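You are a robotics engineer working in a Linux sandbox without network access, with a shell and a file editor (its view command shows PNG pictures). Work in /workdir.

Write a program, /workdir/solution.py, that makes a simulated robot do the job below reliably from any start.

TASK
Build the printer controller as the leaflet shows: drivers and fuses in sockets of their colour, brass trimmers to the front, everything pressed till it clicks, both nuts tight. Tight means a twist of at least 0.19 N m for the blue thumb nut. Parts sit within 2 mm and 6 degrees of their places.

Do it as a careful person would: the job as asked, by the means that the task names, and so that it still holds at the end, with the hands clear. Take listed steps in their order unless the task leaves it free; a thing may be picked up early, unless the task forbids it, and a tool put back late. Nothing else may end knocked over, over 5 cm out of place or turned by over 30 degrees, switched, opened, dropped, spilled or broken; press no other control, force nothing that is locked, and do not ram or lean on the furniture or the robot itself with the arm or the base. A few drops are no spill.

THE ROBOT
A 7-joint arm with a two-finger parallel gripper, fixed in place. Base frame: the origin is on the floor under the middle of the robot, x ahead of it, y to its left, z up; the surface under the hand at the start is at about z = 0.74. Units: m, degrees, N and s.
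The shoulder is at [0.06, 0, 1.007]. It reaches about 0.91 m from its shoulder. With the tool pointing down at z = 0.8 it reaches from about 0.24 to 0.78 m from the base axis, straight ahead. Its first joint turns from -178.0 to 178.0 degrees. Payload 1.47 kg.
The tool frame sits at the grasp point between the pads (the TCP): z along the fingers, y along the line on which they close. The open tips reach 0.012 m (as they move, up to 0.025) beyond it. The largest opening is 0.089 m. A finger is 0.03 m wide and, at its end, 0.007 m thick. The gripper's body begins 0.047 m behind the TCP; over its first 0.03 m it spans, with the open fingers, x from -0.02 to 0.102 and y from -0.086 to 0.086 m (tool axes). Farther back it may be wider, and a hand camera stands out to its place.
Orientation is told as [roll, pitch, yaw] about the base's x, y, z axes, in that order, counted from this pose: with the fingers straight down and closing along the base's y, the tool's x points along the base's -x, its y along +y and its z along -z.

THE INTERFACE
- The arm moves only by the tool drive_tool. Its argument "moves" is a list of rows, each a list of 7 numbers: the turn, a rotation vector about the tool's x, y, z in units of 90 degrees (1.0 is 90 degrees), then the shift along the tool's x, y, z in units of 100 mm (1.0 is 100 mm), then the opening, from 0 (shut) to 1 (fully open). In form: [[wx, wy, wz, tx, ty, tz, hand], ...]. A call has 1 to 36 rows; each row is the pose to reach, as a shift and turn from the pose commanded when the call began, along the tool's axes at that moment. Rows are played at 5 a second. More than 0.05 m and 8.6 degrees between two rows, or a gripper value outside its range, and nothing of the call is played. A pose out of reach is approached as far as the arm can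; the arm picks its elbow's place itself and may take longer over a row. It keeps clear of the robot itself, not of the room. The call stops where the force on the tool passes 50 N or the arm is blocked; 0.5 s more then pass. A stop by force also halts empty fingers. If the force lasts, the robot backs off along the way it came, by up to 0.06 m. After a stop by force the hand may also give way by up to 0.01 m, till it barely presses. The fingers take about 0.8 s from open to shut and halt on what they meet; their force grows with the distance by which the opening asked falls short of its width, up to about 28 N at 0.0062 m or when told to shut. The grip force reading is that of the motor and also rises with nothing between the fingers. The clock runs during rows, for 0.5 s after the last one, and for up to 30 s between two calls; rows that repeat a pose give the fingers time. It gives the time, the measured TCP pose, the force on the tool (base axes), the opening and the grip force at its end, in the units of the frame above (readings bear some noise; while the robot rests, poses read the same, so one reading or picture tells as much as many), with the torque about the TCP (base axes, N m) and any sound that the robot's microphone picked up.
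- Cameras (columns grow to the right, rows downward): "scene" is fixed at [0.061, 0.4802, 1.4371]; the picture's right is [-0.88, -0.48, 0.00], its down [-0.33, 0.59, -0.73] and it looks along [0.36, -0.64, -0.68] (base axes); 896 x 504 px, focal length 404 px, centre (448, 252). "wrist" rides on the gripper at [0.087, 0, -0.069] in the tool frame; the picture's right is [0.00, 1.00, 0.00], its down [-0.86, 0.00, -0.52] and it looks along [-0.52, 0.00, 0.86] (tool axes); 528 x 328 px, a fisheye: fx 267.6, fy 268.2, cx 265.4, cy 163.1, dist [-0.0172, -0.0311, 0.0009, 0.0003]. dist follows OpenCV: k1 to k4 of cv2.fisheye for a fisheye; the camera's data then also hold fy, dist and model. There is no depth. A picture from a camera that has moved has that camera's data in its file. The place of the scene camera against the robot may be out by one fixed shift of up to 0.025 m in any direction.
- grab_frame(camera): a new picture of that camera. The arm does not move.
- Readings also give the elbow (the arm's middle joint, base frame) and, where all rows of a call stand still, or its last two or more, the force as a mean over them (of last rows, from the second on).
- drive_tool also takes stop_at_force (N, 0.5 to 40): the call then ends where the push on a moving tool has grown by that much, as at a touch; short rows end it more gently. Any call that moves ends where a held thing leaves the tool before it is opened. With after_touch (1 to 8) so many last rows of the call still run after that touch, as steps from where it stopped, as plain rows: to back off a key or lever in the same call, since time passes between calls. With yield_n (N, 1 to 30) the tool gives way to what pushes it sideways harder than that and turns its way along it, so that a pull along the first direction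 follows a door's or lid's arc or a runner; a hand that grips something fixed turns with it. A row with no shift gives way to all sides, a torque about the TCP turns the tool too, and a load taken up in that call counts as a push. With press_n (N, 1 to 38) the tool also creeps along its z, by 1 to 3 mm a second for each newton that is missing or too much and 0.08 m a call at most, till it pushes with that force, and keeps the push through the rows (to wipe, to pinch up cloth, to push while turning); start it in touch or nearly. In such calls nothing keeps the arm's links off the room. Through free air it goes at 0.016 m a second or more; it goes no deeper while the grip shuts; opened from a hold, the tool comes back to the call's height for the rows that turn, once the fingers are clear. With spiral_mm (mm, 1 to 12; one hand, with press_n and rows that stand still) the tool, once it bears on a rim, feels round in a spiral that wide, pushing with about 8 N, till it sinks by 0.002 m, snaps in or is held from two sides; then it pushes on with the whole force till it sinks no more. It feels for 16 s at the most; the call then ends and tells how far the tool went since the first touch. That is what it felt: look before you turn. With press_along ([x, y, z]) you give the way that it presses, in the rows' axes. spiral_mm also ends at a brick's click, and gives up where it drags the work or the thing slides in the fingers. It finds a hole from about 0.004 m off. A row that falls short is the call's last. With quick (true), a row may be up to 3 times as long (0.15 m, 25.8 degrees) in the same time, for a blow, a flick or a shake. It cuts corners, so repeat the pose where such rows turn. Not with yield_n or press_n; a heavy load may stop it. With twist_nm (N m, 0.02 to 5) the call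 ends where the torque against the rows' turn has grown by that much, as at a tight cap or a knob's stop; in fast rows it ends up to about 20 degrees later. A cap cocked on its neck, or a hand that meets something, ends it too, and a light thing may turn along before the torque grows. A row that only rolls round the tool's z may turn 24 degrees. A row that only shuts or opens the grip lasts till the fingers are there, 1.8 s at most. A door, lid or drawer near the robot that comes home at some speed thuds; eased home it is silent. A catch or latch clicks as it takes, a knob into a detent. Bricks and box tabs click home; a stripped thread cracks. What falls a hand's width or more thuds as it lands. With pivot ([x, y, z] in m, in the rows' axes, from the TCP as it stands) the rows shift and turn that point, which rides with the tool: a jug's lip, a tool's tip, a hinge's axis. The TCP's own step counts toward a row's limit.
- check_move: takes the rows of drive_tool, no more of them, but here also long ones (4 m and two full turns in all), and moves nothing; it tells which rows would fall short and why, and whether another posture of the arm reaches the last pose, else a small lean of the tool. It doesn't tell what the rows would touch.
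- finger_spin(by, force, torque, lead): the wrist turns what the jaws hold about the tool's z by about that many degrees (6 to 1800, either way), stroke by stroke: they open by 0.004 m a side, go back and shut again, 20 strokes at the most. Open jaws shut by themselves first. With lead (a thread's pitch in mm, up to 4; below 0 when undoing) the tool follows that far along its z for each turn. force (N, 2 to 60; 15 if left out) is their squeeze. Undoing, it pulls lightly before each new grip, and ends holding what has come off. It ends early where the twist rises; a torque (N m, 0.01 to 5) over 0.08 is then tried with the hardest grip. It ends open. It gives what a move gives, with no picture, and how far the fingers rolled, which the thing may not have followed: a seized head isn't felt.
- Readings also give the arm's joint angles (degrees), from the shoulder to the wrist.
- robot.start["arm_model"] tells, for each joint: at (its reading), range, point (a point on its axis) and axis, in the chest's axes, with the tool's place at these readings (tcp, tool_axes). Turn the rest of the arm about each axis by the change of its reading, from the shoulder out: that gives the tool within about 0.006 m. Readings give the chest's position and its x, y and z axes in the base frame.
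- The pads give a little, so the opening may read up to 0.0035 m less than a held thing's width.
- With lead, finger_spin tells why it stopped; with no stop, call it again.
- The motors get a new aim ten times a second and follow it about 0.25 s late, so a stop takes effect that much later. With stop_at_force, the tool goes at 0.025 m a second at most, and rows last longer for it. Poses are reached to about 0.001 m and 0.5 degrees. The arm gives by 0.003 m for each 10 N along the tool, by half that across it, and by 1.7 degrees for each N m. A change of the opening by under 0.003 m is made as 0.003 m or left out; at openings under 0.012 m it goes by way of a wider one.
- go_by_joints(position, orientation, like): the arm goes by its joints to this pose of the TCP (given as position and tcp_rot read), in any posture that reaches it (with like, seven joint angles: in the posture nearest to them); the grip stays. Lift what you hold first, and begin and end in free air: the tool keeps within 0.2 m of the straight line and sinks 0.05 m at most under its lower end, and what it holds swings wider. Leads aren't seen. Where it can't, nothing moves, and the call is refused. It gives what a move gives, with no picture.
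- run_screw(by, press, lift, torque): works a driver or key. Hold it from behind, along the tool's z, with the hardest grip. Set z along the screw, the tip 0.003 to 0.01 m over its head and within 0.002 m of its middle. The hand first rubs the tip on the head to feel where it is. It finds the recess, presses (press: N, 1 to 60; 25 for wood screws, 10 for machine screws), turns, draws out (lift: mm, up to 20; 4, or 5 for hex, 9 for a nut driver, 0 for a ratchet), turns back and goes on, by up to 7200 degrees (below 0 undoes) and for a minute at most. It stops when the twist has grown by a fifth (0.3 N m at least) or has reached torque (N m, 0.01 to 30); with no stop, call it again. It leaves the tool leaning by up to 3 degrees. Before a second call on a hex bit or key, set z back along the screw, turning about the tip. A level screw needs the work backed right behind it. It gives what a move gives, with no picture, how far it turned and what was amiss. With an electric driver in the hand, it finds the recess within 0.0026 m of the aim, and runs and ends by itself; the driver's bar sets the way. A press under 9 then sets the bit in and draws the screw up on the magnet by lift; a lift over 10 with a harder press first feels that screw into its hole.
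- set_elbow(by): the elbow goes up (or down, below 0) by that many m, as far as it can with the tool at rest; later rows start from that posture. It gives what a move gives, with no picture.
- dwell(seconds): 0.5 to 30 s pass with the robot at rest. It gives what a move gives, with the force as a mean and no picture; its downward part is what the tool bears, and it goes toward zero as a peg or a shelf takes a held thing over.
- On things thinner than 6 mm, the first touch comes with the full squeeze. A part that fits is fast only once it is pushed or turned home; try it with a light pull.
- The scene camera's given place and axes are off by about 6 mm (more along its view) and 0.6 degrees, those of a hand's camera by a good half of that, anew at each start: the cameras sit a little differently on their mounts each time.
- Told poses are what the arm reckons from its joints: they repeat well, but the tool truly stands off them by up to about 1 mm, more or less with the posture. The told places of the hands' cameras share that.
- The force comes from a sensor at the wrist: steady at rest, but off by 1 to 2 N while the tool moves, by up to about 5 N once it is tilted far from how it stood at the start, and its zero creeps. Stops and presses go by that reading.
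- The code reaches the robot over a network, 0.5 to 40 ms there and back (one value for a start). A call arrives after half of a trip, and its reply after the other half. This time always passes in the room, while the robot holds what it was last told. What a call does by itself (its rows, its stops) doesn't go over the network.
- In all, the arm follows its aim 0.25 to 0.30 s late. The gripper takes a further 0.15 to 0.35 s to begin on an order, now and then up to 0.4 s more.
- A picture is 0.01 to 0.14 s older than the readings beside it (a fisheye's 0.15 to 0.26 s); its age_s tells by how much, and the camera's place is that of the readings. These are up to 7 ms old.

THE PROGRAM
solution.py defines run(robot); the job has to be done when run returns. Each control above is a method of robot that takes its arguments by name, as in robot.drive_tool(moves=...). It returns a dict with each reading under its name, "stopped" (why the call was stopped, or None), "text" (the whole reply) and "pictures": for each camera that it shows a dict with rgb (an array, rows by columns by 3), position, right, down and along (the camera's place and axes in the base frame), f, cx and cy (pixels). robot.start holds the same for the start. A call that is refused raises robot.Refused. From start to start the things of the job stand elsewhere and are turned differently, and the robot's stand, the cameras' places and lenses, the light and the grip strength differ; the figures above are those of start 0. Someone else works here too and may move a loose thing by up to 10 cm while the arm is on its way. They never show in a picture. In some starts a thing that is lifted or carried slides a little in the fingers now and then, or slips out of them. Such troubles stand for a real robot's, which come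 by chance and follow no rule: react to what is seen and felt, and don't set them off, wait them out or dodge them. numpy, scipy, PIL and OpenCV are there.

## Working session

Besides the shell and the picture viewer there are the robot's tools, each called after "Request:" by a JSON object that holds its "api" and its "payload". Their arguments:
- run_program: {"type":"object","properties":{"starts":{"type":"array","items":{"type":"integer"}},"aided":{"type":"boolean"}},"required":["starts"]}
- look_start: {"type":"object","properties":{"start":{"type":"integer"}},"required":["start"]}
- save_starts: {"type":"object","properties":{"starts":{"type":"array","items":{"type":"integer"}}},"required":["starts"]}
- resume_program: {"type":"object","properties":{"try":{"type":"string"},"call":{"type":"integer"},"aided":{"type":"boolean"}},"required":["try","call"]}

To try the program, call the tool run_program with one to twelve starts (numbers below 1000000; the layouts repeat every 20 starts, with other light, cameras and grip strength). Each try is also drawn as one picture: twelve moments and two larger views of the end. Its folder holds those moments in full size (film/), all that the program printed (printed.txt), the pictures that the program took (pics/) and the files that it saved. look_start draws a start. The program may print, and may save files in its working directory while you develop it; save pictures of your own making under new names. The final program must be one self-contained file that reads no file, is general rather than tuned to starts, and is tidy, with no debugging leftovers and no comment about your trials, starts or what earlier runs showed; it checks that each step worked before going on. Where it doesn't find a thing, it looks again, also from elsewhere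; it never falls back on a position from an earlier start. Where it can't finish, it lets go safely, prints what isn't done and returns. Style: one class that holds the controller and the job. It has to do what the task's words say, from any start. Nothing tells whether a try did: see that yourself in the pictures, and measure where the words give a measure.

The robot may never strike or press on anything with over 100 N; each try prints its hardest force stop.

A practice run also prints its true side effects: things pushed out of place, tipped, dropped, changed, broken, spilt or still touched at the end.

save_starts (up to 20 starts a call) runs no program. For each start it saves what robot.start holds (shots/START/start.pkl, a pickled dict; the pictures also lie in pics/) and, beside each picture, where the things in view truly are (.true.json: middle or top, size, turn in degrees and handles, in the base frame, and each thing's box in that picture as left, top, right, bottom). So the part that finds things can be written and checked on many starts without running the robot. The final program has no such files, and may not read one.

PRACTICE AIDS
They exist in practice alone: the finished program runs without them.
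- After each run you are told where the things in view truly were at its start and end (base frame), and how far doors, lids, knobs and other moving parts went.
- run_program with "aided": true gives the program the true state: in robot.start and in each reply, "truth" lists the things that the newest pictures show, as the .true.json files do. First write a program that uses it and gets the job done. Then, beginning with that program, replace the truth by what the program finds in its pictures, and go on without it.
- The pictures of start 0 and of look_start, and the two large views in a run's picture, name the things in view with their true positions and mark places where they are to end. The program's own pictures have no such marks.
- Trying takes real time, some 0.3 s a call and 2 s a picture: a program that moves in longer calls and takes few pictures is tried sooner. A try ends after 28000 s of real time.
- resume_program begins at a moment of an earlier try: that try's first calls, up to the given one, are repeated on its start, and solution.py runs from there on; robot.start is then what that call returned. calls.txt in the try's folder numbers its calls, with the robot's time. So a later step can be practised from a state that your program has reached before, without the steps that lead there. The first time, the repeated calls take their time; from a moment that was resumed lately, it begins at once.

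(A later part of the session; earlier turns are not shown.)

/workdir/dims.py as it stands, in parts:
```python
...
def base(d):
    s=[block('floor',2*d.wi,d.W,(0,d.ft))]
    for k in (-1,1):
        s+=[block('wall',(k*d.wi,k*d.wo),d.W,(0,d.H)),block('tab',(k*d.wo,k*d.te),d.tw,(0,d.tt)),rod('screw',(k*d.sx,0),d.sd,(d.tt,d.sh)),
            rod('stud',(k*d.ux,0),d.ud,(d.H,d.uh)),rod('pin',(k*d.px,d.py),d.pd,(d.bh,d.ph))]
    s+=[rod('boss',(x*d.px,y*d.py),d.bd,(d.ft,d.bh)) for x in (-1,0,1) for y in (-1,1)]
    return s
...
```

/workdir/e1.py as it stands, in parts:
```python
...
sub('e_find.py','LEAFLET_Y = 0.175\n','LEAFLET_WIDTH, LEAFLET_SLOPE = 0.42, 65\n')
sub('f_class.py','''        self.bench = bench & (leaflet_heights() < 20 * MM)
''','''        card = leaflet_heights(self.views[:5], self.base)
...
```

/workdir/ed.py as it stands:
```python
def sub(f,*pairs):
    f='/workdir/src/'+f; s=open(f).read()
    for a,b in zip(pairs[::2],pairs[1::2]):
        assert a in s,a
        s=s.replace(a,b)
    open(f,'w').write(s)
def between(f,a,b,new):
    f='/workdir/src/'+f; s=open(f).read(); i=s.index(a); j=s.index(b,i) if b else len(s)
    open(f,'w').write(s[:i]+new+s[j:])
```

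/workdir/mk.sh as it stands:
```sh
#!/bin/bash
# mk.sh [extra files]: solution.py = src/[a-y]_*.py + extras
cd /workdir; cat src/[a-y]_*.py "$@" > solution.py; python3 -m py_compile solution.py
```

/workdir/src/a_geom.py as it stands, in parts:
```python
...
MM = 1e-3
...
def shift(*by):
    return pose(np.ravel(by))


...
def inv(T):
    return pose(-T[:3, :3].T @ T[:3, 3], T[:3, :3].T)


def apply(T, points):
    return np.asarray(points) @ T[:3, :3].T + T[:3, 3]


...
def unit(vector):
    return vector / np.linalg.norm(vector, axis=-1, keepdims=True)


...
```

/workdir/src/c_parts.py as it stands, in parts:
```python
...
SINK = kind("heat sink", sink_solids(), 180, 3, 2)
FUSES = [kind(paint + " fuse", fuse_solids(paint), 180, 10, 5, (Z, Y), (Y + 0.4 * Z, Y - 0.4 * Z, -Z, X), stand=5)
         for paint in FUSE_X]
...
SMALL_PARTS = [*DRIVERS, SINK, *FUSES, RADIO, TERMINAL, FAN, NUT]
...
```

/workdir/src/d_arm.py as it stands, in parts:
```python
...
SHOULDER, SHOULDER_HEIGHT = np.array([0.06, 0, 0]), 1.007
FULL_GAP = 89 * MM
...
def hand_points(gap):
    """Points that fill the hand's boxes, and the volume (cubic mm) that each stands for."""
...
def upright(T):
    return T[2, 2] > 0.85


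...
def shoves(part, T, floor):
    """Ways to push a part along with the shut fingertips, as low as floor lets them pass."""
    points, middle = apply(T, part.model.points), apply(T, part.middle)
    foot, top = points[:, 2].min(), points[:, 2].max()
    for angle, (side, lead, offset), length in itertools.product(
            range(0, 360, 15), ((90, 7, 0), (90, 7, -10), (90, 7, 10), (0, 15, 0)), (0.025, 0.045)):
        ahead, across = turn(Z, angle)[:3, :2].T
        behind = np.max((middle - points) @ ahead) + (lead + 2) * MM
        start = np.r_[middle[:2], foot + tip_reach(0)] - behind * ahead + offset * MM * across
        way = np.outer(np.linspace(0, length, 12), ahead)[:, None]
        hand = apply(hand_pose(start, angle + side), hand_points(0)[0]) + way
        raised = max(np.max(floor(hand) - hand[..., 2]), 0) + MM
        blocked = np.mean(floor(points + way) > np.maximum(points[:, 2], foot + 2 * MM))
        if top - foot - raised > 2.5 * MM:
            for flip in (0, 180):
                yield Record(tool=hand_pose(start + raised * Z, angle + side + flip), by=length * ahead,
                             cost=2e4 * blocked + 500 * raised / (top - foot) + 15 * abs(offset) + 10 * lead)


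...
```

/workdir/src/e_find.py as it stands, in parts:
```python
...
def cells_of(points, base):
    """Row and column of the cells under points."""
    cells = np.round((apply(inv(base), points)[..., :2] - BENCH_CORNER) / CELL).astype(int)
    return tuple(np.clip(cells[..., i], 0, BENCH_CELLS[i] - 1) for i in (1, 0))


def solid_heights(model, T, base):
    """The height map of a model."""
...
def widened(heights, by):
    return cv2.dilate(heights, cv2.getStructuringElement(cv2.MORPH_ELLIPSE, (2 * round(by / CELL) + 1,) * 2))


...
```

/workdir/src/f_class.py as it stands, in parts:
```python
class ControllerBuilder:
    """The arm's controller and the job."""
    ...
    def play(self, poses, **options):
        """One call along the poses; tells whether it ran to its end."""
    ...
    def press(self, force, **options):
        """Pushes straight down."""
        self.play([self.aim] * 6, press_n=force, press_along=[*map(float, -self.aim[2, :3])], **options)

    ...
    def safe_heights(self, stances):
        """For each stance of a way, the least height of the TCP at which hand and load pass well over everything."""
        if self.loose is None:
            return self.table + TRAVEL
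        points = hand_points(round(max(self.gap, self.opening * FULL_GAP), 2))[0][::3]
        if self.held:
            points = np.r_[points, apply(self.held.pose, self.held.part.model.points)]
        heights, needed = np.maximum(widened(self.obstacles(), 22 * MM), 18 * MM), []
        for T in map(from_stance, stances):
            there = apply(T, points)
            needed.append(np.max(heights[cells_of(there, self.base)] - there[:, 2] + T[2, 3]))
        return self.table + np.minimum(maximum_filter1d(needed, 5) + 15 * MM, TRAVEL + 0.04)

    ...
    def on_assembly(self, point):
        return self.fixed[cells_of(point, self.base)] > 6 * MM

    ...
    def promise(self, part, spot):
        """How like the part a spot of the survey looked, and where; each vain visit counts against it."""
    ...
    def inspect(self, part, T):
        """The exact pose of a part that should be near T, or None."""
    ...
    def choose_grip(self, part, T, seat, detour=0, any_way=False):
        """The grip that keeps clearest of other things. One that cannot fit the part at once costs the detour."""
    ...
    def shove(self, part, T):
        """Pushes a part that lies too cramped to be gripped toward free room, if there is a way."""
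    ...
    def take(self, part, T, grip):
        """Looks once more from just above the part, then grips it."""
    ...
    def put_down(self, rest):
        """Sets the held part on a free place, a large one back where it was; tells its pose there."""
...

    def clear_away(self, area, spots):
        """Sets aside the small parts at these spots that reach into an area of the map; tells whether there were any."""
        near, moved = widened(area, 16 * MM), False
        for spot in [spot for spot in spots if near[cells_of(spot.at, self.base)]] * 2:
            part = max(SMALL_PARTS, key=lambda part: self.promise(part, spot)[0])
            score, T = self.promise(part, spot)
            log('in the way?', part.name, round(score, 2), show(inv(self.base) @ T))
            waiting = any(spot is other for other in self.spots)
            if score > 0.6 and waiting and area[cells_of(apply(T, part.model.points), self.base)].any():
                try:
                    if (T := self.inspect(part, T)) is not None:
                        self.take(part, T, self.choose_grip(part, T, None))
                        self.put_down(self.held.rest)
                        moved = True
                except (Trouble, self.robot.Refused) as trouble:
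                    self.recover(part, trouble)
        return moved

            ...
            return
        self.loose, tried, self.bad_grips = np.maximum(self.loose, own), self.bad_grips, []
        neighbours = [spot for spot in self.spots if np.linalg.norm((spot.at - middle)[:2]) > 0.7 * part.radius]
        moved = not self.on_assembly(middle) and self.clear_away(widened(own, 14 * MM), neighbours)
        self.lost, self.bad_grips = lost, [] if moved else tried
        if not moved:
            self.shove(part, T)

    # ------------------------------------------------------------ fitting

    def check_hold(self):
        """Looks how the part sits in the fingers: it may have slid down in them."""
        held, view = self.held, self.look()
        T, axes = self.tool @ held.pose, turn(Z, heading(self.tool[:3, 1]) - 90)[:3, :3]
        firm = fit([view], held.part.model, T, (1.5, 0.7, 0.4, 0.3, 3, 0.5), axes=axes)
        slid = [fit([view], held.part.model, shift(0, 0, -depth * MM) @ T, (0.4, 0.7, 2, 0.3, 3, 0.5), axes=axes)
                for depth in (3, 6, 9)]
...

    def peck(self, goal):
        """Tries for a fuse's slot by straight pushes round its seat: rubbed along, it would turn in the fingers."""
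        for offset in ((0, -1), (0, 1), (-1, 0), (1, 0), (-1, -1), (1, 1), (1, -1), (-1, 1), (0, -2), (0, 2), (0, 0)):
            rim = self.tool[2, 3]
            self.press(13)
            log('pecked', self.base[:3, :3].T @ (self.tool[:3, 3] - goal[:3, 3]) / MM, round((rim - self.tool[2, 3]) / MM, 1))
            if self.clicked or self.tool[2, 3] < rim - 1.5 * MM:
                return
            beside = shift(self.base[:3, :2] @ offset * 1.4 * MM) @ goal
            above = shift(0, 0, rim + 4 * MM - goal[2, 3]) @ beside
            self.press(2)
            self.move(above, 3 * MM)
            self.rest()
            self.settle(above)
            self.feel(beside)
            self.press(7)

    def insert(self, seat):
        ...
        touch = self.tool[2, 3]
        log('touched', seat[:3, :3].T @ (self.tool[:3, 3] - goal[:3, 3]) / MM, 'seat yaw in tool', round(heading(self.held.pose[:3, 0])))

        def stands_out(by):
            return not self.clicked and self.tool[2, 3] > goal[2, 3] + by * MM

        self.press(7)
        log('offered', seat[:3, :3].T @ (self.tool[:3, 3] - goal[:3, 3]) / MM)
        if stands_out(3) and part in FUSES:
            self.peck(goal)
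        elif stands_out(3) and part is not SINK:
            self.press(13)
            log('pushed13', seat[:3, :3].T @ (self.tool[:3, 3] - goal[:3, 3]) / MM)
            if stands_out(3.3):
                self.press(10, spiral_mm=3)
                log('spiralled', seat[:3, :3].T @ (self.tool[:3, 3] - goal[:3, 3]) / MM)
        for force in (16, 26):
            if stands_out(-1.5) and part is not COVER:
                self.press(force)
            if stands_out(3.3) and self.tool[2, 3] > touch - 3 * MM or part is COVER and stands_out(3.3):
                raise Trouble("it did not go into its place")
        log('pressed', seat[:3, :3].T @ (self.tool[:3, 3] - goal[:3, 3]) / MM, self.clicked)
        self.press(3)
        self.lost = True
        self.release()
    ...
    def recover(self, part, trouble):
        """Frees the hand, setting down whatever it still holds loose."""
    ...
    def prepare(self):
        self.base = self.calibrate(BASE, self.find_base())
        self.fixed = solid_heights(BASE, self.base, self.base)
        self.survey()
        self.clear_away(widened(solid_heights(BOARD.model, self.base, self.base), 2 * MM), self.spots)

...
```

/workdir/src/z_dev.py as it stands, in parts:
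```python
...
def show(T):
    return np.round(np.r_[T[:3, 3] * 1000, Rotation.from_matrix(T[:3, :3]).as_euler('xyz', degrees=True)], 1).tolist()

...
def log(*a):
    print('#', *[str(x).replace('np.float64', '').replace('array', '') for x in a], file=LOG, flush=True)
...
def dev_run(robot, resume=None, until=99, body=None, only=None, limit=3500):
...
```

```bash
cd /workdir && for s in 102 104 106 107 109 110 111 113 114 116 117 118; do ./nt 036 $s "" 200 | awk -v s=$s '/checkpoint/{c=$3} (c>=1&&c<=5) && /^(touched|offered|pushed13|spiralled|pressed|pushed|TROUBLE)/{if(c!=l){printf "\n%s/%s ",s,c; l=c}; sub(/seat yaw in tool/,"y"); printf "%s | ", $0}'; done | sed 's/touched/t/g;s/offered/o/g;s/pushed13/p13/g;s/pressed/P/g;s/pushed/home/g;s/True/T/g;s/False/F/g'
```

```text
102/1 t [-0.1 -0. 1.6] y -180 | o [-0.1 -0. 1.4] | P [-0.3 0.2 0.5] F | home [0.3 0.3 -1.4] T | 
102/2 t [0. 0. 1.1] y 90 | o [-0.1 0. 1. ] | P [-0.4 -0.1 -0.2] T | 
102/3 t [0.1 0.4 1.1] y 90 | o [0.1 0.5 1. ] | P [-0.1 0.2 -0.3] T | 
102/4 t [-0.3 0.3 1.4] y 90 | o [-0.3 0.3 1.2] | P [-0.4 0.2 -0.4] T | 
102/5 t [-0.5 0.3 1. ] y 0 | o [-0.5 0.8 0.9] | P [-0.4 1.1 -0.1] F | home [0.7 -0.3 -1.4] T | 
104/1 t [0.2 -0.2 1.2] y 90 | o [0. -0.1 1.1] | P [0.2 0.5 -0.8] T | 
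104/2 TROUBLE green driver it slipped out of the fingers | t [-0.3 0.2 1.4] y 90 | o [-0.4 0.5 1.2] | P [0.2 0.5 0. ] T | 
104/3 t [-0. 0. 1.1] y 180 | o [-0. 0.3 1. ] | P [-0. 0.5 -0.2] F | home [1.5 1.3 -1.8] T | 
104/4 t [-0.4 0.2 1.1] y 0 | o [-0.4 0.5 0.9] | P [-0.4 0.5 0.3] F | home [1.1 1.6 -1.6] T | 
104/5 t [0.2 -0. 3.6] y 90 | o [-0.1 -0. 1.3] | P [-0.4 0.3 -0.1] T | 
106/1 t [-0.2 0.5 1.3] y -180 | o [-0.2 0.5 1. ] | P [-0.2 0.5 0.8] F | home [-0.2 1. -1.2] T | 
106/2 t [-0.4 0.3 1.5] y -180 | o [-0.5 0.4 1.4] | P [-1. 0.7 -0.2] F | home [0.9 0.2 -1. ] T | 
106/3 t [-0. 0.1 1.4] y -180 | o [-0. 0.2 1.3] | P [-0.2 0.5 1.2] F | home [0.4 0.6 -1.1] T | 
106/4 t [-0.4 0. 1.3] y 90 | o [-0.4 0.2 1.2] | P [-0.3 0.3 -0.2] T | 
106/5 t [0.1 -0.3 4.2] y 90 | o [-0.1 -0.4 1.1] | P [-0.4 0. -0.5] T | 
107/1 t [-0.3 0.1 1.3] y 90 | o [-0.4 0.3 1.1] | P [0.2 0.3 0. ] T | 
107/2 t [0. 0. 1.7] y 180 | o [-0. 0.4 1.6] | P [-0.1 0.5 0.7] T | 
107/3 t [0. 0.2 1.1] y -180 | o [0. 0.4 1. ] | P [0.1 0.6 0.6] F | home [0.8 0.7 -0.9] T | 
107/4 t [-0.1 0.2 3.8] y 90 | o [-0.1 0.2 3.7] | p13 [-0.1 0.2 3.6] | TROUBLE white driver it slipped out of the fingers | 
107/5 t [0.4 -0.5 3.6] y 90 | o [0.1 -0.5 0.7] | P [0.1 -0.1 -0.3] T | 
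109/1 t [0. 0.7 1.6] y 0 | o [0.1 0.9 1.5] | P [-0.1 1.2 0.6] F | home [1.1 0.6 -1.2] T | 
109/2 t [-0.1 0.4 1.6] y 180 | o [0. 0.6 1.4] | P [-0.1 0.7 0.3] F | home [0.4 0.7 -1.1] T | 
109/3 t [0.1 0. 1.4] y 90 | o [0. 0.4 1.3] | P [0.1 0.7 -0.7] T | 
109/4 t [0.2 0.3 1.2] y 180 | o [0.3 0.4 1.1] | P [0.3 0.2 0.5] F | home [1. 0.4 -1.2] T | 
109/5 t [-0.4 -0.4 3.7] y 0 | o [-0.2 -0.3 1.3] | P [-0.1 -0.3 -0. ] F | home [0.2 0.9 -1.1] T | 
110/1 t [-0.3 0.2 1. ] y 0 | o [-0.3 0.3 0.9] | P [-0.4 0.2 0.1] F | home [0.1 0.4 -1.5] T | 
110/2 t [0.3 0.5 1.5] y 0 | o [0.3 0.5 1.3] | P [-0.1 0.5 -0.1] F | home [-0.1 0.9 -1.5] T | 
110/3 t [-0.2 0.4 1.1] y 90 | o [-0.4 0.9 1. ] | P [0.2 0.7 -0.3] T | 
110/4 t [0.1 0.3 0.8] y 180 | o [-0. 0.3 0.7] | P [-0.1 0.6 0. ] T | 
110/5 t [0. 0.3 1.3] y 0 | o [0. 0.3 1.1] | P [-0.3 0.4 -0.5] T | 
111/1 t [0.1 0.4 1.2] y 0 | o [0. 0.4 1. ] | P [0.1 0.4 -0.2] T | 
111/2 t [-0.2 0.8 5.2] y 0 | o [-0.3 0.4 1.3] | P [-0.2 0.3 0.5] T | 
111/3 t [-0.3 0.3 1.4] y 90 | o [-0.2 0.3 1.3] | P [0.1 0.1 0. ] T | 
111/4 t [0.3 0.4 1.2] y 0 | o [0.3 0.5 1. ] | P [0.2 0.2 -0.4] T | 
111/5 t [0. 0.1 0.9] y 90 | o [0. 0.2 0.7] | P [0. 0. -0.2] T | 
113/1 t [-0.3 -0.4 4.2] y 0 | o [-0.2 0.3 1.2] | P [-0.1 0.7 0.6] F | home [1.3 0.2 -0.9] T | 
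113/2 t [-0.3 -0.2 1.4] y 0 | o [-0.5 0.4 1.1] | P [-0.5 0.6 0.9] F | home [0.5 0. -0.9] T | 
113/3 t [-0. 0.1 1.1] y 0 | o [-0. 0.3 1. ] | P [0.2 0.4 0.2] F | home [0.8 -0.4 -0.9] T | 
113/4 t [0.2 -0.2 1. ] y 180 | o [0.1 -0. 0.8] | P [-0. -0.1 0.1] F | home [0.4 0.1 -1. ] T | 
113/5 t [0.2 0.1 1.3] y 0 | o [0.3 0.2 1.2] | P [0.4 0.7 0.5] F | home [0.6 0.1 -1. ] T | 
114/1 t [-0.3 0.2 1.1] y 0 | o [-0.4 0.2 0.9] | P [-0. 0.1 -0. ] T | 
114/2 t [-0.4 0.1 1.2] y 0 | o [-0.4 0.2 1.1] | P [-0.4 -0.2 -0.2] T | 
114/3 t [-0.2 -0.4 0.8] y 90 | o [-0.2 -0.1 0.6] | P [-0.1 -0.1 0.4] F | home [0.2 -0.1 -1.4] T | 
114/4 t [-0.2 0.1 5.1] y 90 | o [-0.2 0.5 5. ] | p13 [-0.2 0.6 4.9] | spiralled [-0.8 -0.6 0.4] | P [-0.8 -0.6 0.4] T | 
114/5 t [-0.4 0.5 4.4] y 0 | o [-0.6 0.3 1.1] | P [-0.6 0.2 -0.1] T | 
116/1 t [0.2 -0.3 1.5] y 180 | o [0.1 0.2 1.3] | P [-0.1 0.3 -0.2] F | home [1.4 0.2 -1.3] T | 
116/2 t [0.2 0.2 1.3] y 0 | o [0.2 0.2 1.2] | P [-0.2 0.4 -0.1] F | home [0.5 -0.5 -1.2] T | 
116/3 t [-0.5 -0.1 1.4] y 0 | o [-0.5 0.1 1.2] | P [-0.5 0.2 -0. ] T | 
116/4 t [-0.1 0. 1.5] y -180 | o [-0.1 0.2 1.3] | P [0.1 0.6 0.5] F | home [1. 0. -1.2] T | 
116/5 t [-0. 0.6 1.6] y 90 | o [-0. 0.8 1.4] | P [-0.4 0.8 -0.2] T | 
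117/1 t [0.3 -0.1 1.3] y 180 | o [0.3 0.4 1.1] | P [0.4 -0.2 0.1] T | 
117/2 t [0.5 0.3 3.3] y 180 | o [0.4 0.6 0.5] | P [0.2 0.5 -0.6] F | home [0.9 0.3 -1.9] T | 
117/3 t [-0.3 0.2 1.6] y 0 | o [-0.2 0.4 1.5] | P [-0.6 0. 0.4] T | 
117/4 t [-0.4 -0.1 1. ] y 0 | o [-0.4 0.1 0.8] | P [-0.3 0.3 -0.2] T | 
117/5 TROUBLE blue driver it is no longer where it was | TROUBLE blue driver it is no longer where it was | t [-0.1 -0. 0.9] y 90 | o [-0.1 0.2 0.8] | P [-0.5 -0.3 -0.4] T | 
118/1 t [0.1 0.1 1.1] y 0 | o [0.1 0.2 0.9] | P [-0.3 -0.1 -0.2] T | 
118/2 t [0.1 -0.3 1.3] y 180 | o [0.1 -0. 1.1] | P [0. 0.4 0.2] F | home [1.1 -0. -1.4] T | 
118/3 TROUBLE purple driver it is no longer where it was | t [0.4 -0.1 1.2] y 180 | o [0.4 0.2 1. ] | P [0.5 0.6 0. ] F | home [0.8 0.6 -1.6] T | 
118/4 t [-0.2 0.2 1.2] y 90 | o [-0.2 0.7 1. ] | P [0.1 0.5 -0.2] T | 
118/5 t [-0.2 0.6 1.2] y 0 | o [-0.2 0.6 1.1] | P [0. 0.5 0.1] F | home [1. -0.3 -1.3] T | 
```

```bash
cd /workdir && for s in 102 104 106 107 109 110 111 113 114 116 117 118; do ./nt 036 $s "" 200 | awk -v s=$s '/checkpoint/{c=$3} (c>=11&&c<=12) && /^(touched|offered|pecked|pressed|pushed|TROUBLE|grip)/{if(c!=l){printf "\n%s/%s ",s,c; l=c}; if($1=="grip"){printf "%s ", ($0~/slanted/?"SL":"top"); next}; sub(/seat yaw in tool/,"y"); printf "%s | ", $0}'; done | sed 's/touched/t/g;s/offered/o/g;s/pecked/pk/g;s/pressed/P/g;s/pushed/home/g;s/True/T/g;s/False/F/g'; grep -n "TROUBLE white driver" -B14 -A12 runs/036_start107/log.txt | cut -c1-330
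```

```text
102/11 top t [0.1 -0. 4.8] y 0 | o [0. 0.1 4.2] | pk [0.4 0. 3.7] 0.5 | pk [0.4 -0.7 3.5] 0.3 | pk [0.2 0.6 3.6] 0.3 | pk [-0. 0. 3.8] 0.1 | pk [1.1 -0.2 1.7] 2.1 | P [-0.9 0.1 -2.3] T | 
102/12 top t [0.3 -0. 4.6] y 0 | o [0.4 -0.1 4.2] | pk [-0.2 0. 1.8] 2.4 | P [0.3 -0.2 -1.8] T | 
104/11 top SL t [-0. -0.4 5.1] y 90 | o [0. -0.3 4.7] | pk [0.1 0.3 3.7] 1.0 | pk [0.1 -1.5 4.1] 0.2 | pk [0. 2.2 4.9] 0.2 | pk [-0.9 0.7 4.7] 0.3 | pk [1. 0.8 2.2] 1.7 | P [-0.3 -1.4 -1.8] T | 
104/12 top TROUBLE yellow fuse it is no longer where it was | top t [-0.4 -0.4 6.4] y 0 | o [-0. 0.2 3.7] | pk [-0.1 0.1 1.6] 2.1 | P [0.5 -0.4 -1.8] T | 
106/11 top top SL t [0.4 -0.1 4.5] y 90 | o [0.3 0. 3.8] | pk [-0.1 0.6 2. ] 1.8 | P [-0.1 -2.3 -5.4] T | 
106/12 top SL t [-0.2 -0.3 7.1] y 90 | o [-0.2 -1. 6.8] | pk [-0.3 2.5 6.2] 0.6 | pk [-0.6 1.2 3.1] 2.3 | P [0.8 -4. -5.4] F | home [9.8 9.7 -2.1] F | TROUBLE yellow fuse it did not click | top top SL t [0.3 -0.6 5.2] y 90 | o [0.3 -0.6 4.4] | pk [-0.6 0.9 2. ] 2.4 | P [0.6 -1. -1.6] T | 
107/11 top TROUBLE red fuse it slipped out of the fingers | top SL t [-0. -0.7 4.8] y 90 | o [0.1 -0.7 4.4] | pk [0.3 0.7 2.3] 2.1 | P [-0.2 -1.3 -1.5] T | 
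107/12 top TROUBLE yellow fuse the grip missed it | top top top TROUBLE yellow fuse the grip missed it | TROUBLE yellow fuse the hand met something on its way | SL t [0.2 -0.3 5.7] y 90 | o [0.2 -1. 5.6] | pk [-0.3 1.3 5.5] 0.1 | pk [0.1 -1.1 2.1] 2.5 | P [0.2 0.5 -1.2] T | 
110/11 top t [0.3 0.2 4.6] y 0 | o [0.2 0.1 4.1] | pk [0. -0.3 3.7] 0.4 | pk [-0.1 -0.5 3.4] 0.6 | pk [-0.3 2.9 4.7] 0.0 | pk [-2. 1.6 4.6] 0.1 | pk [0.3 -0.1 1.6] 2.0 | P [-0.4 0.3 -2.1] T | 
110/12 top TROUBLE yellow fuse it is no longer where it was | top t [-0.5 -0.1 4.6] y 0 | o [-0.4 -0.1 4.1] | pk [-0.3 0.5 1.9] 2.2 | P [0.4 -0.4 -1.9] T | 
111/11 top SL t [-0. -0.5 4.9] y 90 | o [-0.3 -0.7 3.9] | pk [0.4 0.4 1.7] 2.2 | P [-0.6 -1. -2. ] T | 
111/12 top SL t [-0.1 -0.1 4.9] y 90 | o [0.2 0. 4.2] | pk [-0.4 -0. 2.1] 2.1 | P [0.2 -0.2 -1.6] T | 
113/11 top SL t [0.2 -0.3 4.9] y 90 | o [0.1 -0.2 4.1] | pk [0.3 1. 1.7] 2.4 | P [-0.1 -0.9 -2.2] T | 
113/12 top SL TROUBLE yellow fuse it slipped out of the fingers | top TROUBLE yellow fuse it slipped out of the fingers | top SL t [-0.2 -0.4 5. ] y 90 | o [-0.6 -0.3 3.7] | pk [0.4 0.4 2.2] 1.5 | pk [-0.2 -1.2 1.7] 1.8 | P [0.2 0.9 -2.1] T | 
114/11 top t [-0.5 0.5 5.1] y 0 | o [-0.6 0.1 3.6] | pk [0.2 0. 1.3] 2.3 | P [0.1 0.2 -2. ] T | 
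114/12 top SL t [0.2 -0.1 5. ] y 90 | o [0.4 0. 4.4] | pk [-0.3 0.1 2.7] 1.7 | P [0.1 -0.3 -1.5] T | 
116/11 top t [0.1 0.5 4.6] y 0 | o [0.2 0.5 3.8] | pk [0.3 -0. 1.7] 2.1 | P [-0.2 0.1 -1.9] T | 
116/12 top t [0.5 0.2 4.9] y 0 | o [0.3 0.3 4.2] | pk [0.1 0.3 1.8] 2.4 | P [-0.2 0.5 -1.8] T | 
117/11 top t [-0. 0.1 4.4] y 0 | o [0.1 -0.1 3.9] | pk [0.1 0.3 3.5] 0.4 | pk [0.1 -0.3 1.6] 1.8 | P [-0.1 0.1 -2.2] T | 
117/12 top SL t [-0.1 -0.9 4.9] y 90 | o [0.1 -0.7 4.2] | pk [-0.1 0.6 1.9] 2.3 | P [0.2 -1. -1.8] T | 
118/11 top t [0.3 0.6 5.1] y 0 | o [-0.1 0.3 4.3] | pk [0.4 -0.1 2.2] 2.1 | P [-0.5 -0.2 -1.9] T | 
118/12 top t [0.2 -0.1 4.9] y 0 | o [0.3 -0. 3.9] | pk [0. 0.5 1.6] 2.3 | P [-0.3 0.3 -2.1] T | 227-341 picture 48 check_hold<offer<insert
228-# truth in hand [ 0.4  0.1 -1.7] tilt 0 yaw 0
229-# in hand 0.37 2.05 [0.2 0.1 0.2] [ 0.  -6.8 -0. ] gap 0.0
230-# in hand 0.4 1.88 [ 0.   0.2 -2.1] [ 0.   0.1 -0.1] gap 0.0
231-342 follow<offer 4 457.8 374.0 803.7 [0.0, 0.0, -134.7] F [0.2, -0.6, -0.4] g 15.3 q7 9
232-344 follow<settle 1 457.9 373.8 804.6 [0.0, 0.0, -134.6] F [0.0, -0.2, -0.5] g 15.3 q7 9
233-346 follow<settle 1 457.9 373.9 804.6 [0.0, 0.0, -135.1] F [0.0, -0.1, -0.4] g 15.3 q7 9
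234-348 creep<feel 24 4 458.0 374.5 790.0 [0.0, -0.1, -135.1] F [-0.3, 0.2, 0.0] g 15.3 q7 10 stopped in row 17: TOUCH
235-# touched [-0.1  0.2  3.8] seat yaw in tool 90
236-349 press<insert 6 7 458.0 374.5 789.9 [0.1, -0.1, -135.1] F [-2.2, -1.7, 5.9] g 15.3 q7 10
237-# offered [-0.1  0.2  3.7]
238-350 press<insert 6 13 458.0 374.5 789.8 [0.1, -0.1, -135.0] F [-4.8, -4.6, 13.2] g 15.3 q7 10
239-# pushed13 [-0.1  0.2  3.6]
240-351 press<insert 6 10 3 457.1 373.5 792.6 [-0.1, 0.7, -135.3] F [0.2, -0.4, 0.7] g 0.0 q7 10 the tool went since the first touch: [-0.0007, -0.0011, 0.0026] heard: snap stopped in row 6: it sank and bears again, or is held from two sides; the commanded pose is now the measured one
241:# TROUBLE white driver it slipped out of the fingers
242-353 set_gap<recover 3 457.1 373.6 792.5 [-0.1, 0.8, -135.3] F [0.3, 0.0, 0.8] g 0.0 q7 10
243-354 follow<lift 4 457.8 373.9 807.3 [-0.1, 0.9, -135.3] F [-0.3, -0.4, -0.3] g 0.0 q7 9 stopped in row 3: the held thing left the tool; the commanded pose is now the measured one
244-# ==== checkpoint 5 call 355 real 487 sim 160
245-# ranked blue driver 0.93 [531.2, 198.5]
246-358 follow<travel 7 516.6 191.6 819.0 [-0.1, 0.1, -150.1] F [0.2, 0.3, -0.5] g 88.8 q7 0
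247-360 picture 49 close_views<inspect<_logged_inspect
248-363 follow<travel 17 528.5 200.7 820.9 [0.0, -15.3, -59.9] F [0.0, 0.3, -0.3] g 88.8 q7 -67
249-365 picture 50 close_views<inspect<_logged_inspect
250-# inspect blue driver ([530.6, 197.1, 740.2, -0.5, 0.4, -73.7], (0.8), 0.82, True)
251-# grip blue driver [-0.0, -0.0, 30.9, 180.0, 0.0, 90.0] cost 777 777 w 15.2 gap 25.2 share 0.39 skew 0 -20  direct
252-368 follow<travel 21 531.2 197.5 795.4 [-0.1, -0.1, -163.5] F [0.3, 0.0, 0.2] g 24.9 q7 12
253-370 picture 51 look_again<take<fetch
```

```bash
cd /workdir; grep -h "press<peck" runs/036_start{102,110,104,117}/log.txt | awk '$4==13' | cut -c1-160; grep -h "^# base" runs/036_start{102,110,104,117}/log.txt | cut -c1-100
```

```text
906 press<peck 6 13 405.3 111.9 794.7 [-0.3, 0.2, -90.2] F [-5.4, -2.9, 12.8] g 5.1 q7 -72
916 press<peck 6 13 404.6 111.9 794.5 [0.5, 0.2, -90.4] F [-2.7, -3.0, 12.1] g 5.1 q7 -71
926 press<peck 6 13 405.9 112.1 794.6 [-0.6, 0.1, -90.3] F [-7.1, -3.7, 11.6] g 5.1 q7 -72
936 press<peck 6 13 405.3 112.3 794.8 [0.2, -0.1, -90.4] F [-4.7, -4.3, 12.5] g 5.1 q7 -71
946 press<peck 6 13 405.1 111.2 792.7 [0.1, 0.0, -90.2] F [-6.3, -0.1, 12.1] g 5.1 q7 -72
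987 press<peck 6 13 404.9 37.5 791.8 [-0.1, -0.3, -90.5] F [-5.8, -1.4, 13.0] g 5.1 q7 -81
958 press<peck 6 13 242.1 471.9 794.0 [0.3, -0.1, -45.0] F [-2.1, -4.0, 12.6] g 5.1 q7 -62
966 press<peck 6 13 241.9 471.8 793.7 [0.5, -0.1, -45.0] F [0.0, -1.7, 12.0] g 5.1 q7 -62
976 press<peck 6 13 244.1 474.4 795.0 [-0.1, 0.0, -44.9] F [-1.8, -2.7, 13.1] g 5.1 q7 -62
986 press<peck 6 13 242.0 474.6 794.9 [-0.2, 0.3, -45.0] F [-2.3, -3.6, 13.5] g 5.1 q7 -62
992 press<peck 6 13 242.4 471.8 791.9 [0.3, 0.1, -44.9] F [-3.5, -4.3, 12.7] g 5.1 q7 -62
1055 press<peck 6 13 295.0 419.8 792.1 [-0.3, -0.1, -45.2] F [-2.8, -3.4, 12.4] g 5.1 q7 -71
1239 press<peck 6 13 295.4 455.0 786.0 [0.3, -30.9, 44.8] F [-0.3, -6.1, 13.5] g 18.9 q7 -77
1249 press<peck 6 13 294.1 453.7 786.4 [0.4, -30.5, 44.8] F [-1.2, -6.0, 12.0] g 18.9 q7 -78
1259 press<peck 6 13 296.7 456.4 787.2 [0.0, -30.6, 45.1] F [-2.1, -5.6, 13.2] g 18.9 q7 -79
1269 press<peck 6 13 294.9 456.0 787.0 [-0.2, -30.9, 45.1] F [-0.9, -6.0, 13.1] g 18.9 q7 -78
1279 press<peck 6 13 296.3 454.7 784.5 [0.1, -30.6, 45.0] F [-1.4, -4.1, 12.0] g 18.9 q7 -78
1337 press<peck 6 13 365.7 419.4 792.0 [-0.1, 0.2, -45.1] F [-3.1, -6.3, 13.6] g 5.1 q7 -69
1086 press<peck 6 13 347.9 436.8 793.8 [-0.2, -0.1, -45.0] F [-4.1, -6.1, 12.4] g 5.0 q7 -68
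1096 press<peck 6 13 347.5 436.4 791.9 [0.2, -0.3, -45.1] F [-2.3, -4.2, 12.5] g 5.0 q7 -67
1174 press<peck 6 13 383.7 366.2 784.0 [0.2, -30.3, 45.0] F [-3.8, -5.1, 13.1] g 18.7 q7 -66
# base [422.9, 75.0, 740.0, 0.0, 0.0, -90.3] mount [-0.1  6.5 -6.2] 31 spots
# base [281.3, 458.1, 740.0, 0.0, 0.0, -45.1] mount [-0.2 -0.9 -1.2] 58 spots
# base [351.7, 458.4, 740.0, 0.0, 0.0, -45.0] mount [2.5 1.7 1.4] 50 spots
# base [387.0, 422.3, 740.0, 0.0, 0.0, -45.1] mount [-2.8  1.3  2.1] 59 spots
```

```bash
cd /workdir && for s in 102 104 110 114 117 107; do echo $s $(grep -h "^# base" runs/036_start$s/log.txt | cut -c1-60); grep -B4 -A1 "^# pushed13" runs/036_start$s/log.txt | grep "press<insert" | cut -c1-200; done
```

```text
102 # base [422.9, 75.0, 740.0, 0.0, 0.0, -90.3] mount [-0.1 6.
1025 press<insert 6 7 405.0 75.4 789.9 [0.0, 0.1, 179.9] F [-2.3, -1.9, 5.4] g 20.3 q7 12
1026 press<insert 6 13 405.1 75.2 788.9 [-0.1, 0.1, 179.9] F [-5.5, -2.6, 12.9] g 20.3 q7 12
1027 press<insert 6 10 3 396.9 70.8 786.3 [-0.9, 1.7, -178.4] F [-4.0, 4.2, 8.1] g 20.3 q7 9 the tool went since the first touch: [-0.0081, -0.0046, -0.0028]
1208 press<insert 6 7 404.8 75.8 791.5 [0.1, -0.2, 179.9] F [-5.0, -0.5, 8.0] g 20.3 q7 13
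1209 press<insert 6 13 404.6 75.4 790.6 [0.1, -0.2, 179.8] F [-6.0, -2.8, 13.2] g 20.3 q7 13
1210 press<insert 6 10 3 403.8 74.4 788.3 [-0.8, 1.8, 179.7] F [-4.4, 11.6, 7.0] g 20.3 q7 12 the tool went since the first touch: [-0.0011, -0.0011, -0.0025]
1314 press<insert 6 7 404.8 149.5 796.8 [-0.1, -0.1, 179.6] F [-2.9, -2.3, 6.4] g 20.8 q7 25
1315 press<insert 6 13 404.2 149.1 790.1 [0.3, -0.1, 179.8] F [-8.4, -4.9, 18.4] g 20.8 q7 28 heard: snap
104 # base [351.7, 458.4, 740.0, 0.0, 0.0, -45.0] mount [2.5 1.7
1622 press<insert 6 7 338.4 445.6 791.5 [-0.3, 0.0, -135.1] F [-2.5, -4.4, 7.0] g 20.3 q7 9
1623 press<insert 6 13 338.6 445.4 790.2 [-0.4, 0.1, -135.1] F [-3.1, -6.4, 12.5] g 20.3 q7 9
1624 press<insert 6 10 3 337.9 443.8 786.3 [-0.8, 3.5, -134.7] F [0.9, -0.1, 1.0] g 20.3 q7 9 the tool went since the first touch: [-0.0008, -0.0018, -0.0037] heard: snap stopped in row 6: it sank and
110 # base [281.3, 458.1, 740.0, 0.0, 0.0, -45.1] mount [-0.2 -0
1128 press<insert 6 7 267.4 445.3 791.1 [0.0, -0.1, -135.1] F [-2.8, -2.3, 6.8] g 20.4 q7 20
1129 press<insert 6 13 267.4 445.3 790.9 [-0.1, -0.1, -135.2] F [-4.2, -5.4, 13.2] g 20.4 q7 20
1130 press<insert 6 10 3 266.5 441.5 786.6 [-1.8, 6.6, -134.5] F [0.3, 0.8, 0.5] g 20.4 q7 21 the tool went since the first touch: [-0.001, -0.0038, -0.0043] stopped in row 6: it sank and bears again,
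1205 press<insert 6 7 216.7 498.9 796.5 [0.0, -0.4, -45.1] F [-0.6, -2.5, 7.0] g 10.9 q7 -48
1206 press<insert 6 13 216.7 498.8 796.4 [0.0, -0.4, -45.1] F [-1.4, -5.6, 12.9] g 10.9 q7 -48
1207 press<insert 6 10 3 215.8 497.0 790.3 [1.4, -0.3, -45.6] F [-0.2, 0.4, 2.9] g 10.9 q7 -46 the tool went since the first touch: [-0.0004, -0.0019, -0.006] stopped in row 6: it sank and bears again
114 # base [473.5, 24.9, 740.0, 0.0, 0.0, -90.1] mount [ 3.9 -0.
372 press<insert 6 7 488.8 -9.0 791.1 [0.2, 0.2, 180.0] F [-2.5, -0.1, 8.2] g 15.3 q7 0
373 press<insert 6 13 488.9 -9.0 791.0 [0.2, 0.2, 180.0] F [-4.7, 0.0, 12.6] g 15.3 q7 0
374 press<insert 6 10 3 487.7 -8.4 786.5 [0.6, 1.7, -179.9] F [0.6, 0.6, 0.2] g 15.3 q7 0 the tool went since the first touch: [-0.0014, 0.0007, -0.0045] heard: snap stopped in row 6: it sank and bear
1064 press<insert 6 7 455.5 25.1 791.9 [0.1, 0.4, -90.2] F [-3.4, 0.3, 7.3] g 15.3 q7 -87
1065 press<insert 6 13 455.6 25.2 789.6 [0.1, 0.4, -90.2] F [-5.5, 0.1, 12.0] g 15.3 q7 -87
1066 press<insert 6 16 455.4 25.1 786.3 [0.1, 0.3, -90.2] F [-7.4, 0.1, 16.4] g 15.3 q7 -87 heard: snap
1178 press<insert 6 7 456.3 99.1 796.2 [-0.1, 0.1, -90.0] F [-3.5, -0.2, 7.5] g 10.8 q7 -79
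1179 press<insert 6 13 456.3 99.0 796.2 [-0.1, 0.2, -90.1] F [-5.7, -0.9, 12.4] g 10.8 q7 -80
1180 press<insert 6 10 3 454.4 98.9 790.6 [1.6, 0.2, -89.8] F [-0.3, 0.6, 2.1] g 10.8 q7 -79 the tool went since the first touch: [-0.0016, -0.0003, -0.0056] stopped in row 6: it sank and bears again,
117 # base [387.0, 422.3, 740.0, 0.0, 0.0, -45.1] mount [-2.8 1
1217 press<insert 6 7 373.6 409.2 791.6 [0.1, -0.1, -135.2] F [-2.5, -3.3, 6.3] g 20.5 q7 1
1218 press<insert 6 13 373.5 409.0 789.7 [0.1, -0.2, -135.2] F [-4.6, -6.0, 12.9] g 20.5 q7 1
1219 press<insert 6 16 373.4 409.4 785.7 [0.0, -0.1, -135.2] F [-4.9, -7.0, 15.8] g 20.5 q7 1 heard: snap
1324 press<insert 6 7 322.5 462.6 797.0 [-0.2, -0.2, -45.3] F [-1.5, -3.7, 6.0] g 10.8 q7 -72
1325 press<insert 6 13 322.6 462.6 796.8 [-0.3, -0.1, -45.3] F [-3.2, -7.1, 13.2] g 10.8 q7 -72
1326 press<insert 6 10 3 321.2 461.0 791.5 [2.3, -0.4, -45.6] F [0.4, -0.8, 1.6] g 10.8 q7 -71 the tool went since the first touch: [-0.0012, -0.0015, -0.0054] stopped in row 6: it sank and bears agai
107 # base [423.2, 387.7, 740.0, 0.0, 0.0, -44.8] mount [-1.3 1
349 press<insert 6 7 458.0 374.5 789.9 [0.1, -0.1, -135.1] F [-2.2, -1.7, 5.9] g 15.3 q7 10
350 press<insert 6 13 458.0 374.5 789.8 [0.1, -0.1, -135.0] F [-4.8, -4.6, 13.2] g 15.3 q7 10
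351 press<insert 6 10 3 457.1 373.5 792.6 [-0.1, 0.7, -135.3] F [0.2, -0.4, 0.7] g 0.0 q7 10 the tool went since the first touch: [-0.0007, -0.0011, 0.0026] heard: snap stopped in row 6: it sank and b
1106 press<insert 6 7 410.0 375.6 791.1 [0.1, -0.2, -44.7] F [-1.9, -1.7, 7.0] g 15.3 q7 -69
1107 press<insert 6 13 409.9 375.6 789.1 [0.0, -0.3, -44.7] F [-3.8, -3.8, 12.6] g 15.3 q7 -69
1108 press<insert 6 16 409.9 375.8 786.3 [-0.1, -0.3, -44.8] F [-4.7, -5.2, 16.6] g 15.3 q7 -69 heard: snap
```

```bash
cd /workdir && cp -r src src_bak3 && cat > t.py <<'EOF'
from ed import *
between('f_class.py', '    def clear_away(', '    # ------------------------------------------------------------ fitting', '''    def clear_away(self, area, spared=np.inf):
        """Sets aside the small parts that reach into an area of the map, but for one at the point spared;
        tells whether there were any."""
        def in_the_way(part, T):
            return (T is not None and np.linalg.norm(apply(T, part.middle) - spared) > 9 * MM
                    and area[cells_of(apply(T, part.model.points), self.base)].any())

        near, moved = widened(area, 16 * MM), False
        for spot in [spot for spot in self.spots if near[cells_of(spot.at, self.base)]] * 2:
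            part = max(SMALL_PARTS, key=lambda part: self.promise(part, spot)[0])
            score, T = self.promise(part, spot)
            log('in the way?', part.name, round(score, 2), show(inv(self.base) @ T))
            if score > 0.6 and any(spot is other for other in self.spots) and in_the_way(part, T):
                try:
                    if in_the_way(part, T := self.inspect(part, T)):
                        self.take(part, T, self.choose_grip(part, T, None))
                        self.put_down(self.held.rest)
                        self.spots, moved = [other for other in self.spots if other is not spot], True
                except (Trouble, self.robot.Refused) as trouble:
                    self.recover(part, trouble)
        return moved

    def make_room(self, part, T):
        """Takes away the neighbours of a cramped part, or else pushes the part itself into the open."""
        own, middle, lost = solid_heights(part.model, T, self.base), apply(T, part.middle), self.lost
        if self.holder[cells_of(middle, self.base)] and upright(T):
            return
        self.loose, tried, self.bad_grips = np.maximum(self.loose, own), self.bad_grips, []
        moved = not self.on_assembly(middle) and self.clear_away(widened(own, 14 * MM), middle)
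        self.lost, self.bad_grips = lost, [] if moved else tried
        if not moved:
            self.shove(part, T)

''')
sub('f_class.py', "2 * MM), self.spots)", "2 * MM))",
"points = hand_points(round(max(self.gap, self.opening * FULL_GAP), 2))[0][::3]",
"points = np.concatenate([hand_points(gap)[0] for gap in {round(self.gap, 2), round(self.opening * FULL_GAP, 2)}])",
"maximum_filter1d(needed, 5) + 15 * MM", "maximum_filter1d(needed, 5) + 20 * MM")
between('f_class.py', '    def peck(', '            beside = ', '''    def peck(self, goal):
        """Tries for the opening by straight pushes round the seat: rubbed along, a part would turn in the fingers."""
        for offset in ((0, -1), (0, 1), (-1, 0), (1, 0), (-1, -1), (1, 1), (1, -1), (-1, 1), (0, -2), (0, 2), (0, 0)):
            rim = self.tool[2, 3]
            self.press(13)
            log('pecked', self.base[:3, :3].T @ (self.tool[:3, 3] - goal[:3, 3]) / MM, round((rim - self.tool[2, 3]) / MM, 1))
            if self.clicked or self.tool[2, 3] < rim - (1.5 if self.held.part in FUSES else 0.8) * MM:
                return
''')
between('f_class.py', '        if stands_out(3) and part in FUSES:', '        for force in (16, 26):', '''        if stands_out(3) and part is not SINK:
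            self.peck(goal)
''')
EOF
python3 t.py && cat > x4.py <<'EOF'
RNG = np.random.default_rng(int(time.time() * 1000) % 100000)
VAR = Record(mode=0, force=0)
def _press(self, force):
    opts = dict(press_n=force, press_along=[*map(float, -self.aim[2, :3])])
    rows = [self.aim] * 6
    if VAR.mode == 1 and force > 3: opts['yield_n'] = 2
    if VAR.mode == 2:
        outward = unit((self.aim[:3, 3] - SHOULDER) * (1, 1, 0))
        by = -outward * 0.07 * MM * (force - VAR.force)
        rows = [shift(by * min(k / 3, 1)) @ self.aim for k in range(1, 7)]
    VAR.force = force
    self.play(rows, **opts)
ControllerBuilder.press = _press
_feel = ControllerBuilder.feel
def _feel2(self, goal):
    _feel(self, goal); VAR.force = 2
ControllerBuilder.feel = _feel2
_insert = ControllerBuilder.insert
def _insert2(self, seat):
    VAR.mode = (1 + int(RNG.integers(2))) * (not self.held.part.large)
    log('variant', VAR.mode)
    _insert(self, seat)
ControllerBuilder.insert = _insert2
EOF
cat > x1.py <<'EOF'
def run(robot):
    dev_run(robot, only=[0, 1, 2, 3, 11, 12, 13, 14, 15], limit=1100)
EOF
./mk.sh src/z_dev.py x4.py x1.py; grep -h -c "pushed13" runs/036*/log.txt; for s in runs/036*; do awk '/checkpoint/{c=$4} (c==0||c==16||c==17)&&/pushed13|spiralled/{print FILENAME, c, $0}' $s/log.txt; done
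```

```text
3
1
1
2
0
2
1
1
3
1
2
1
```

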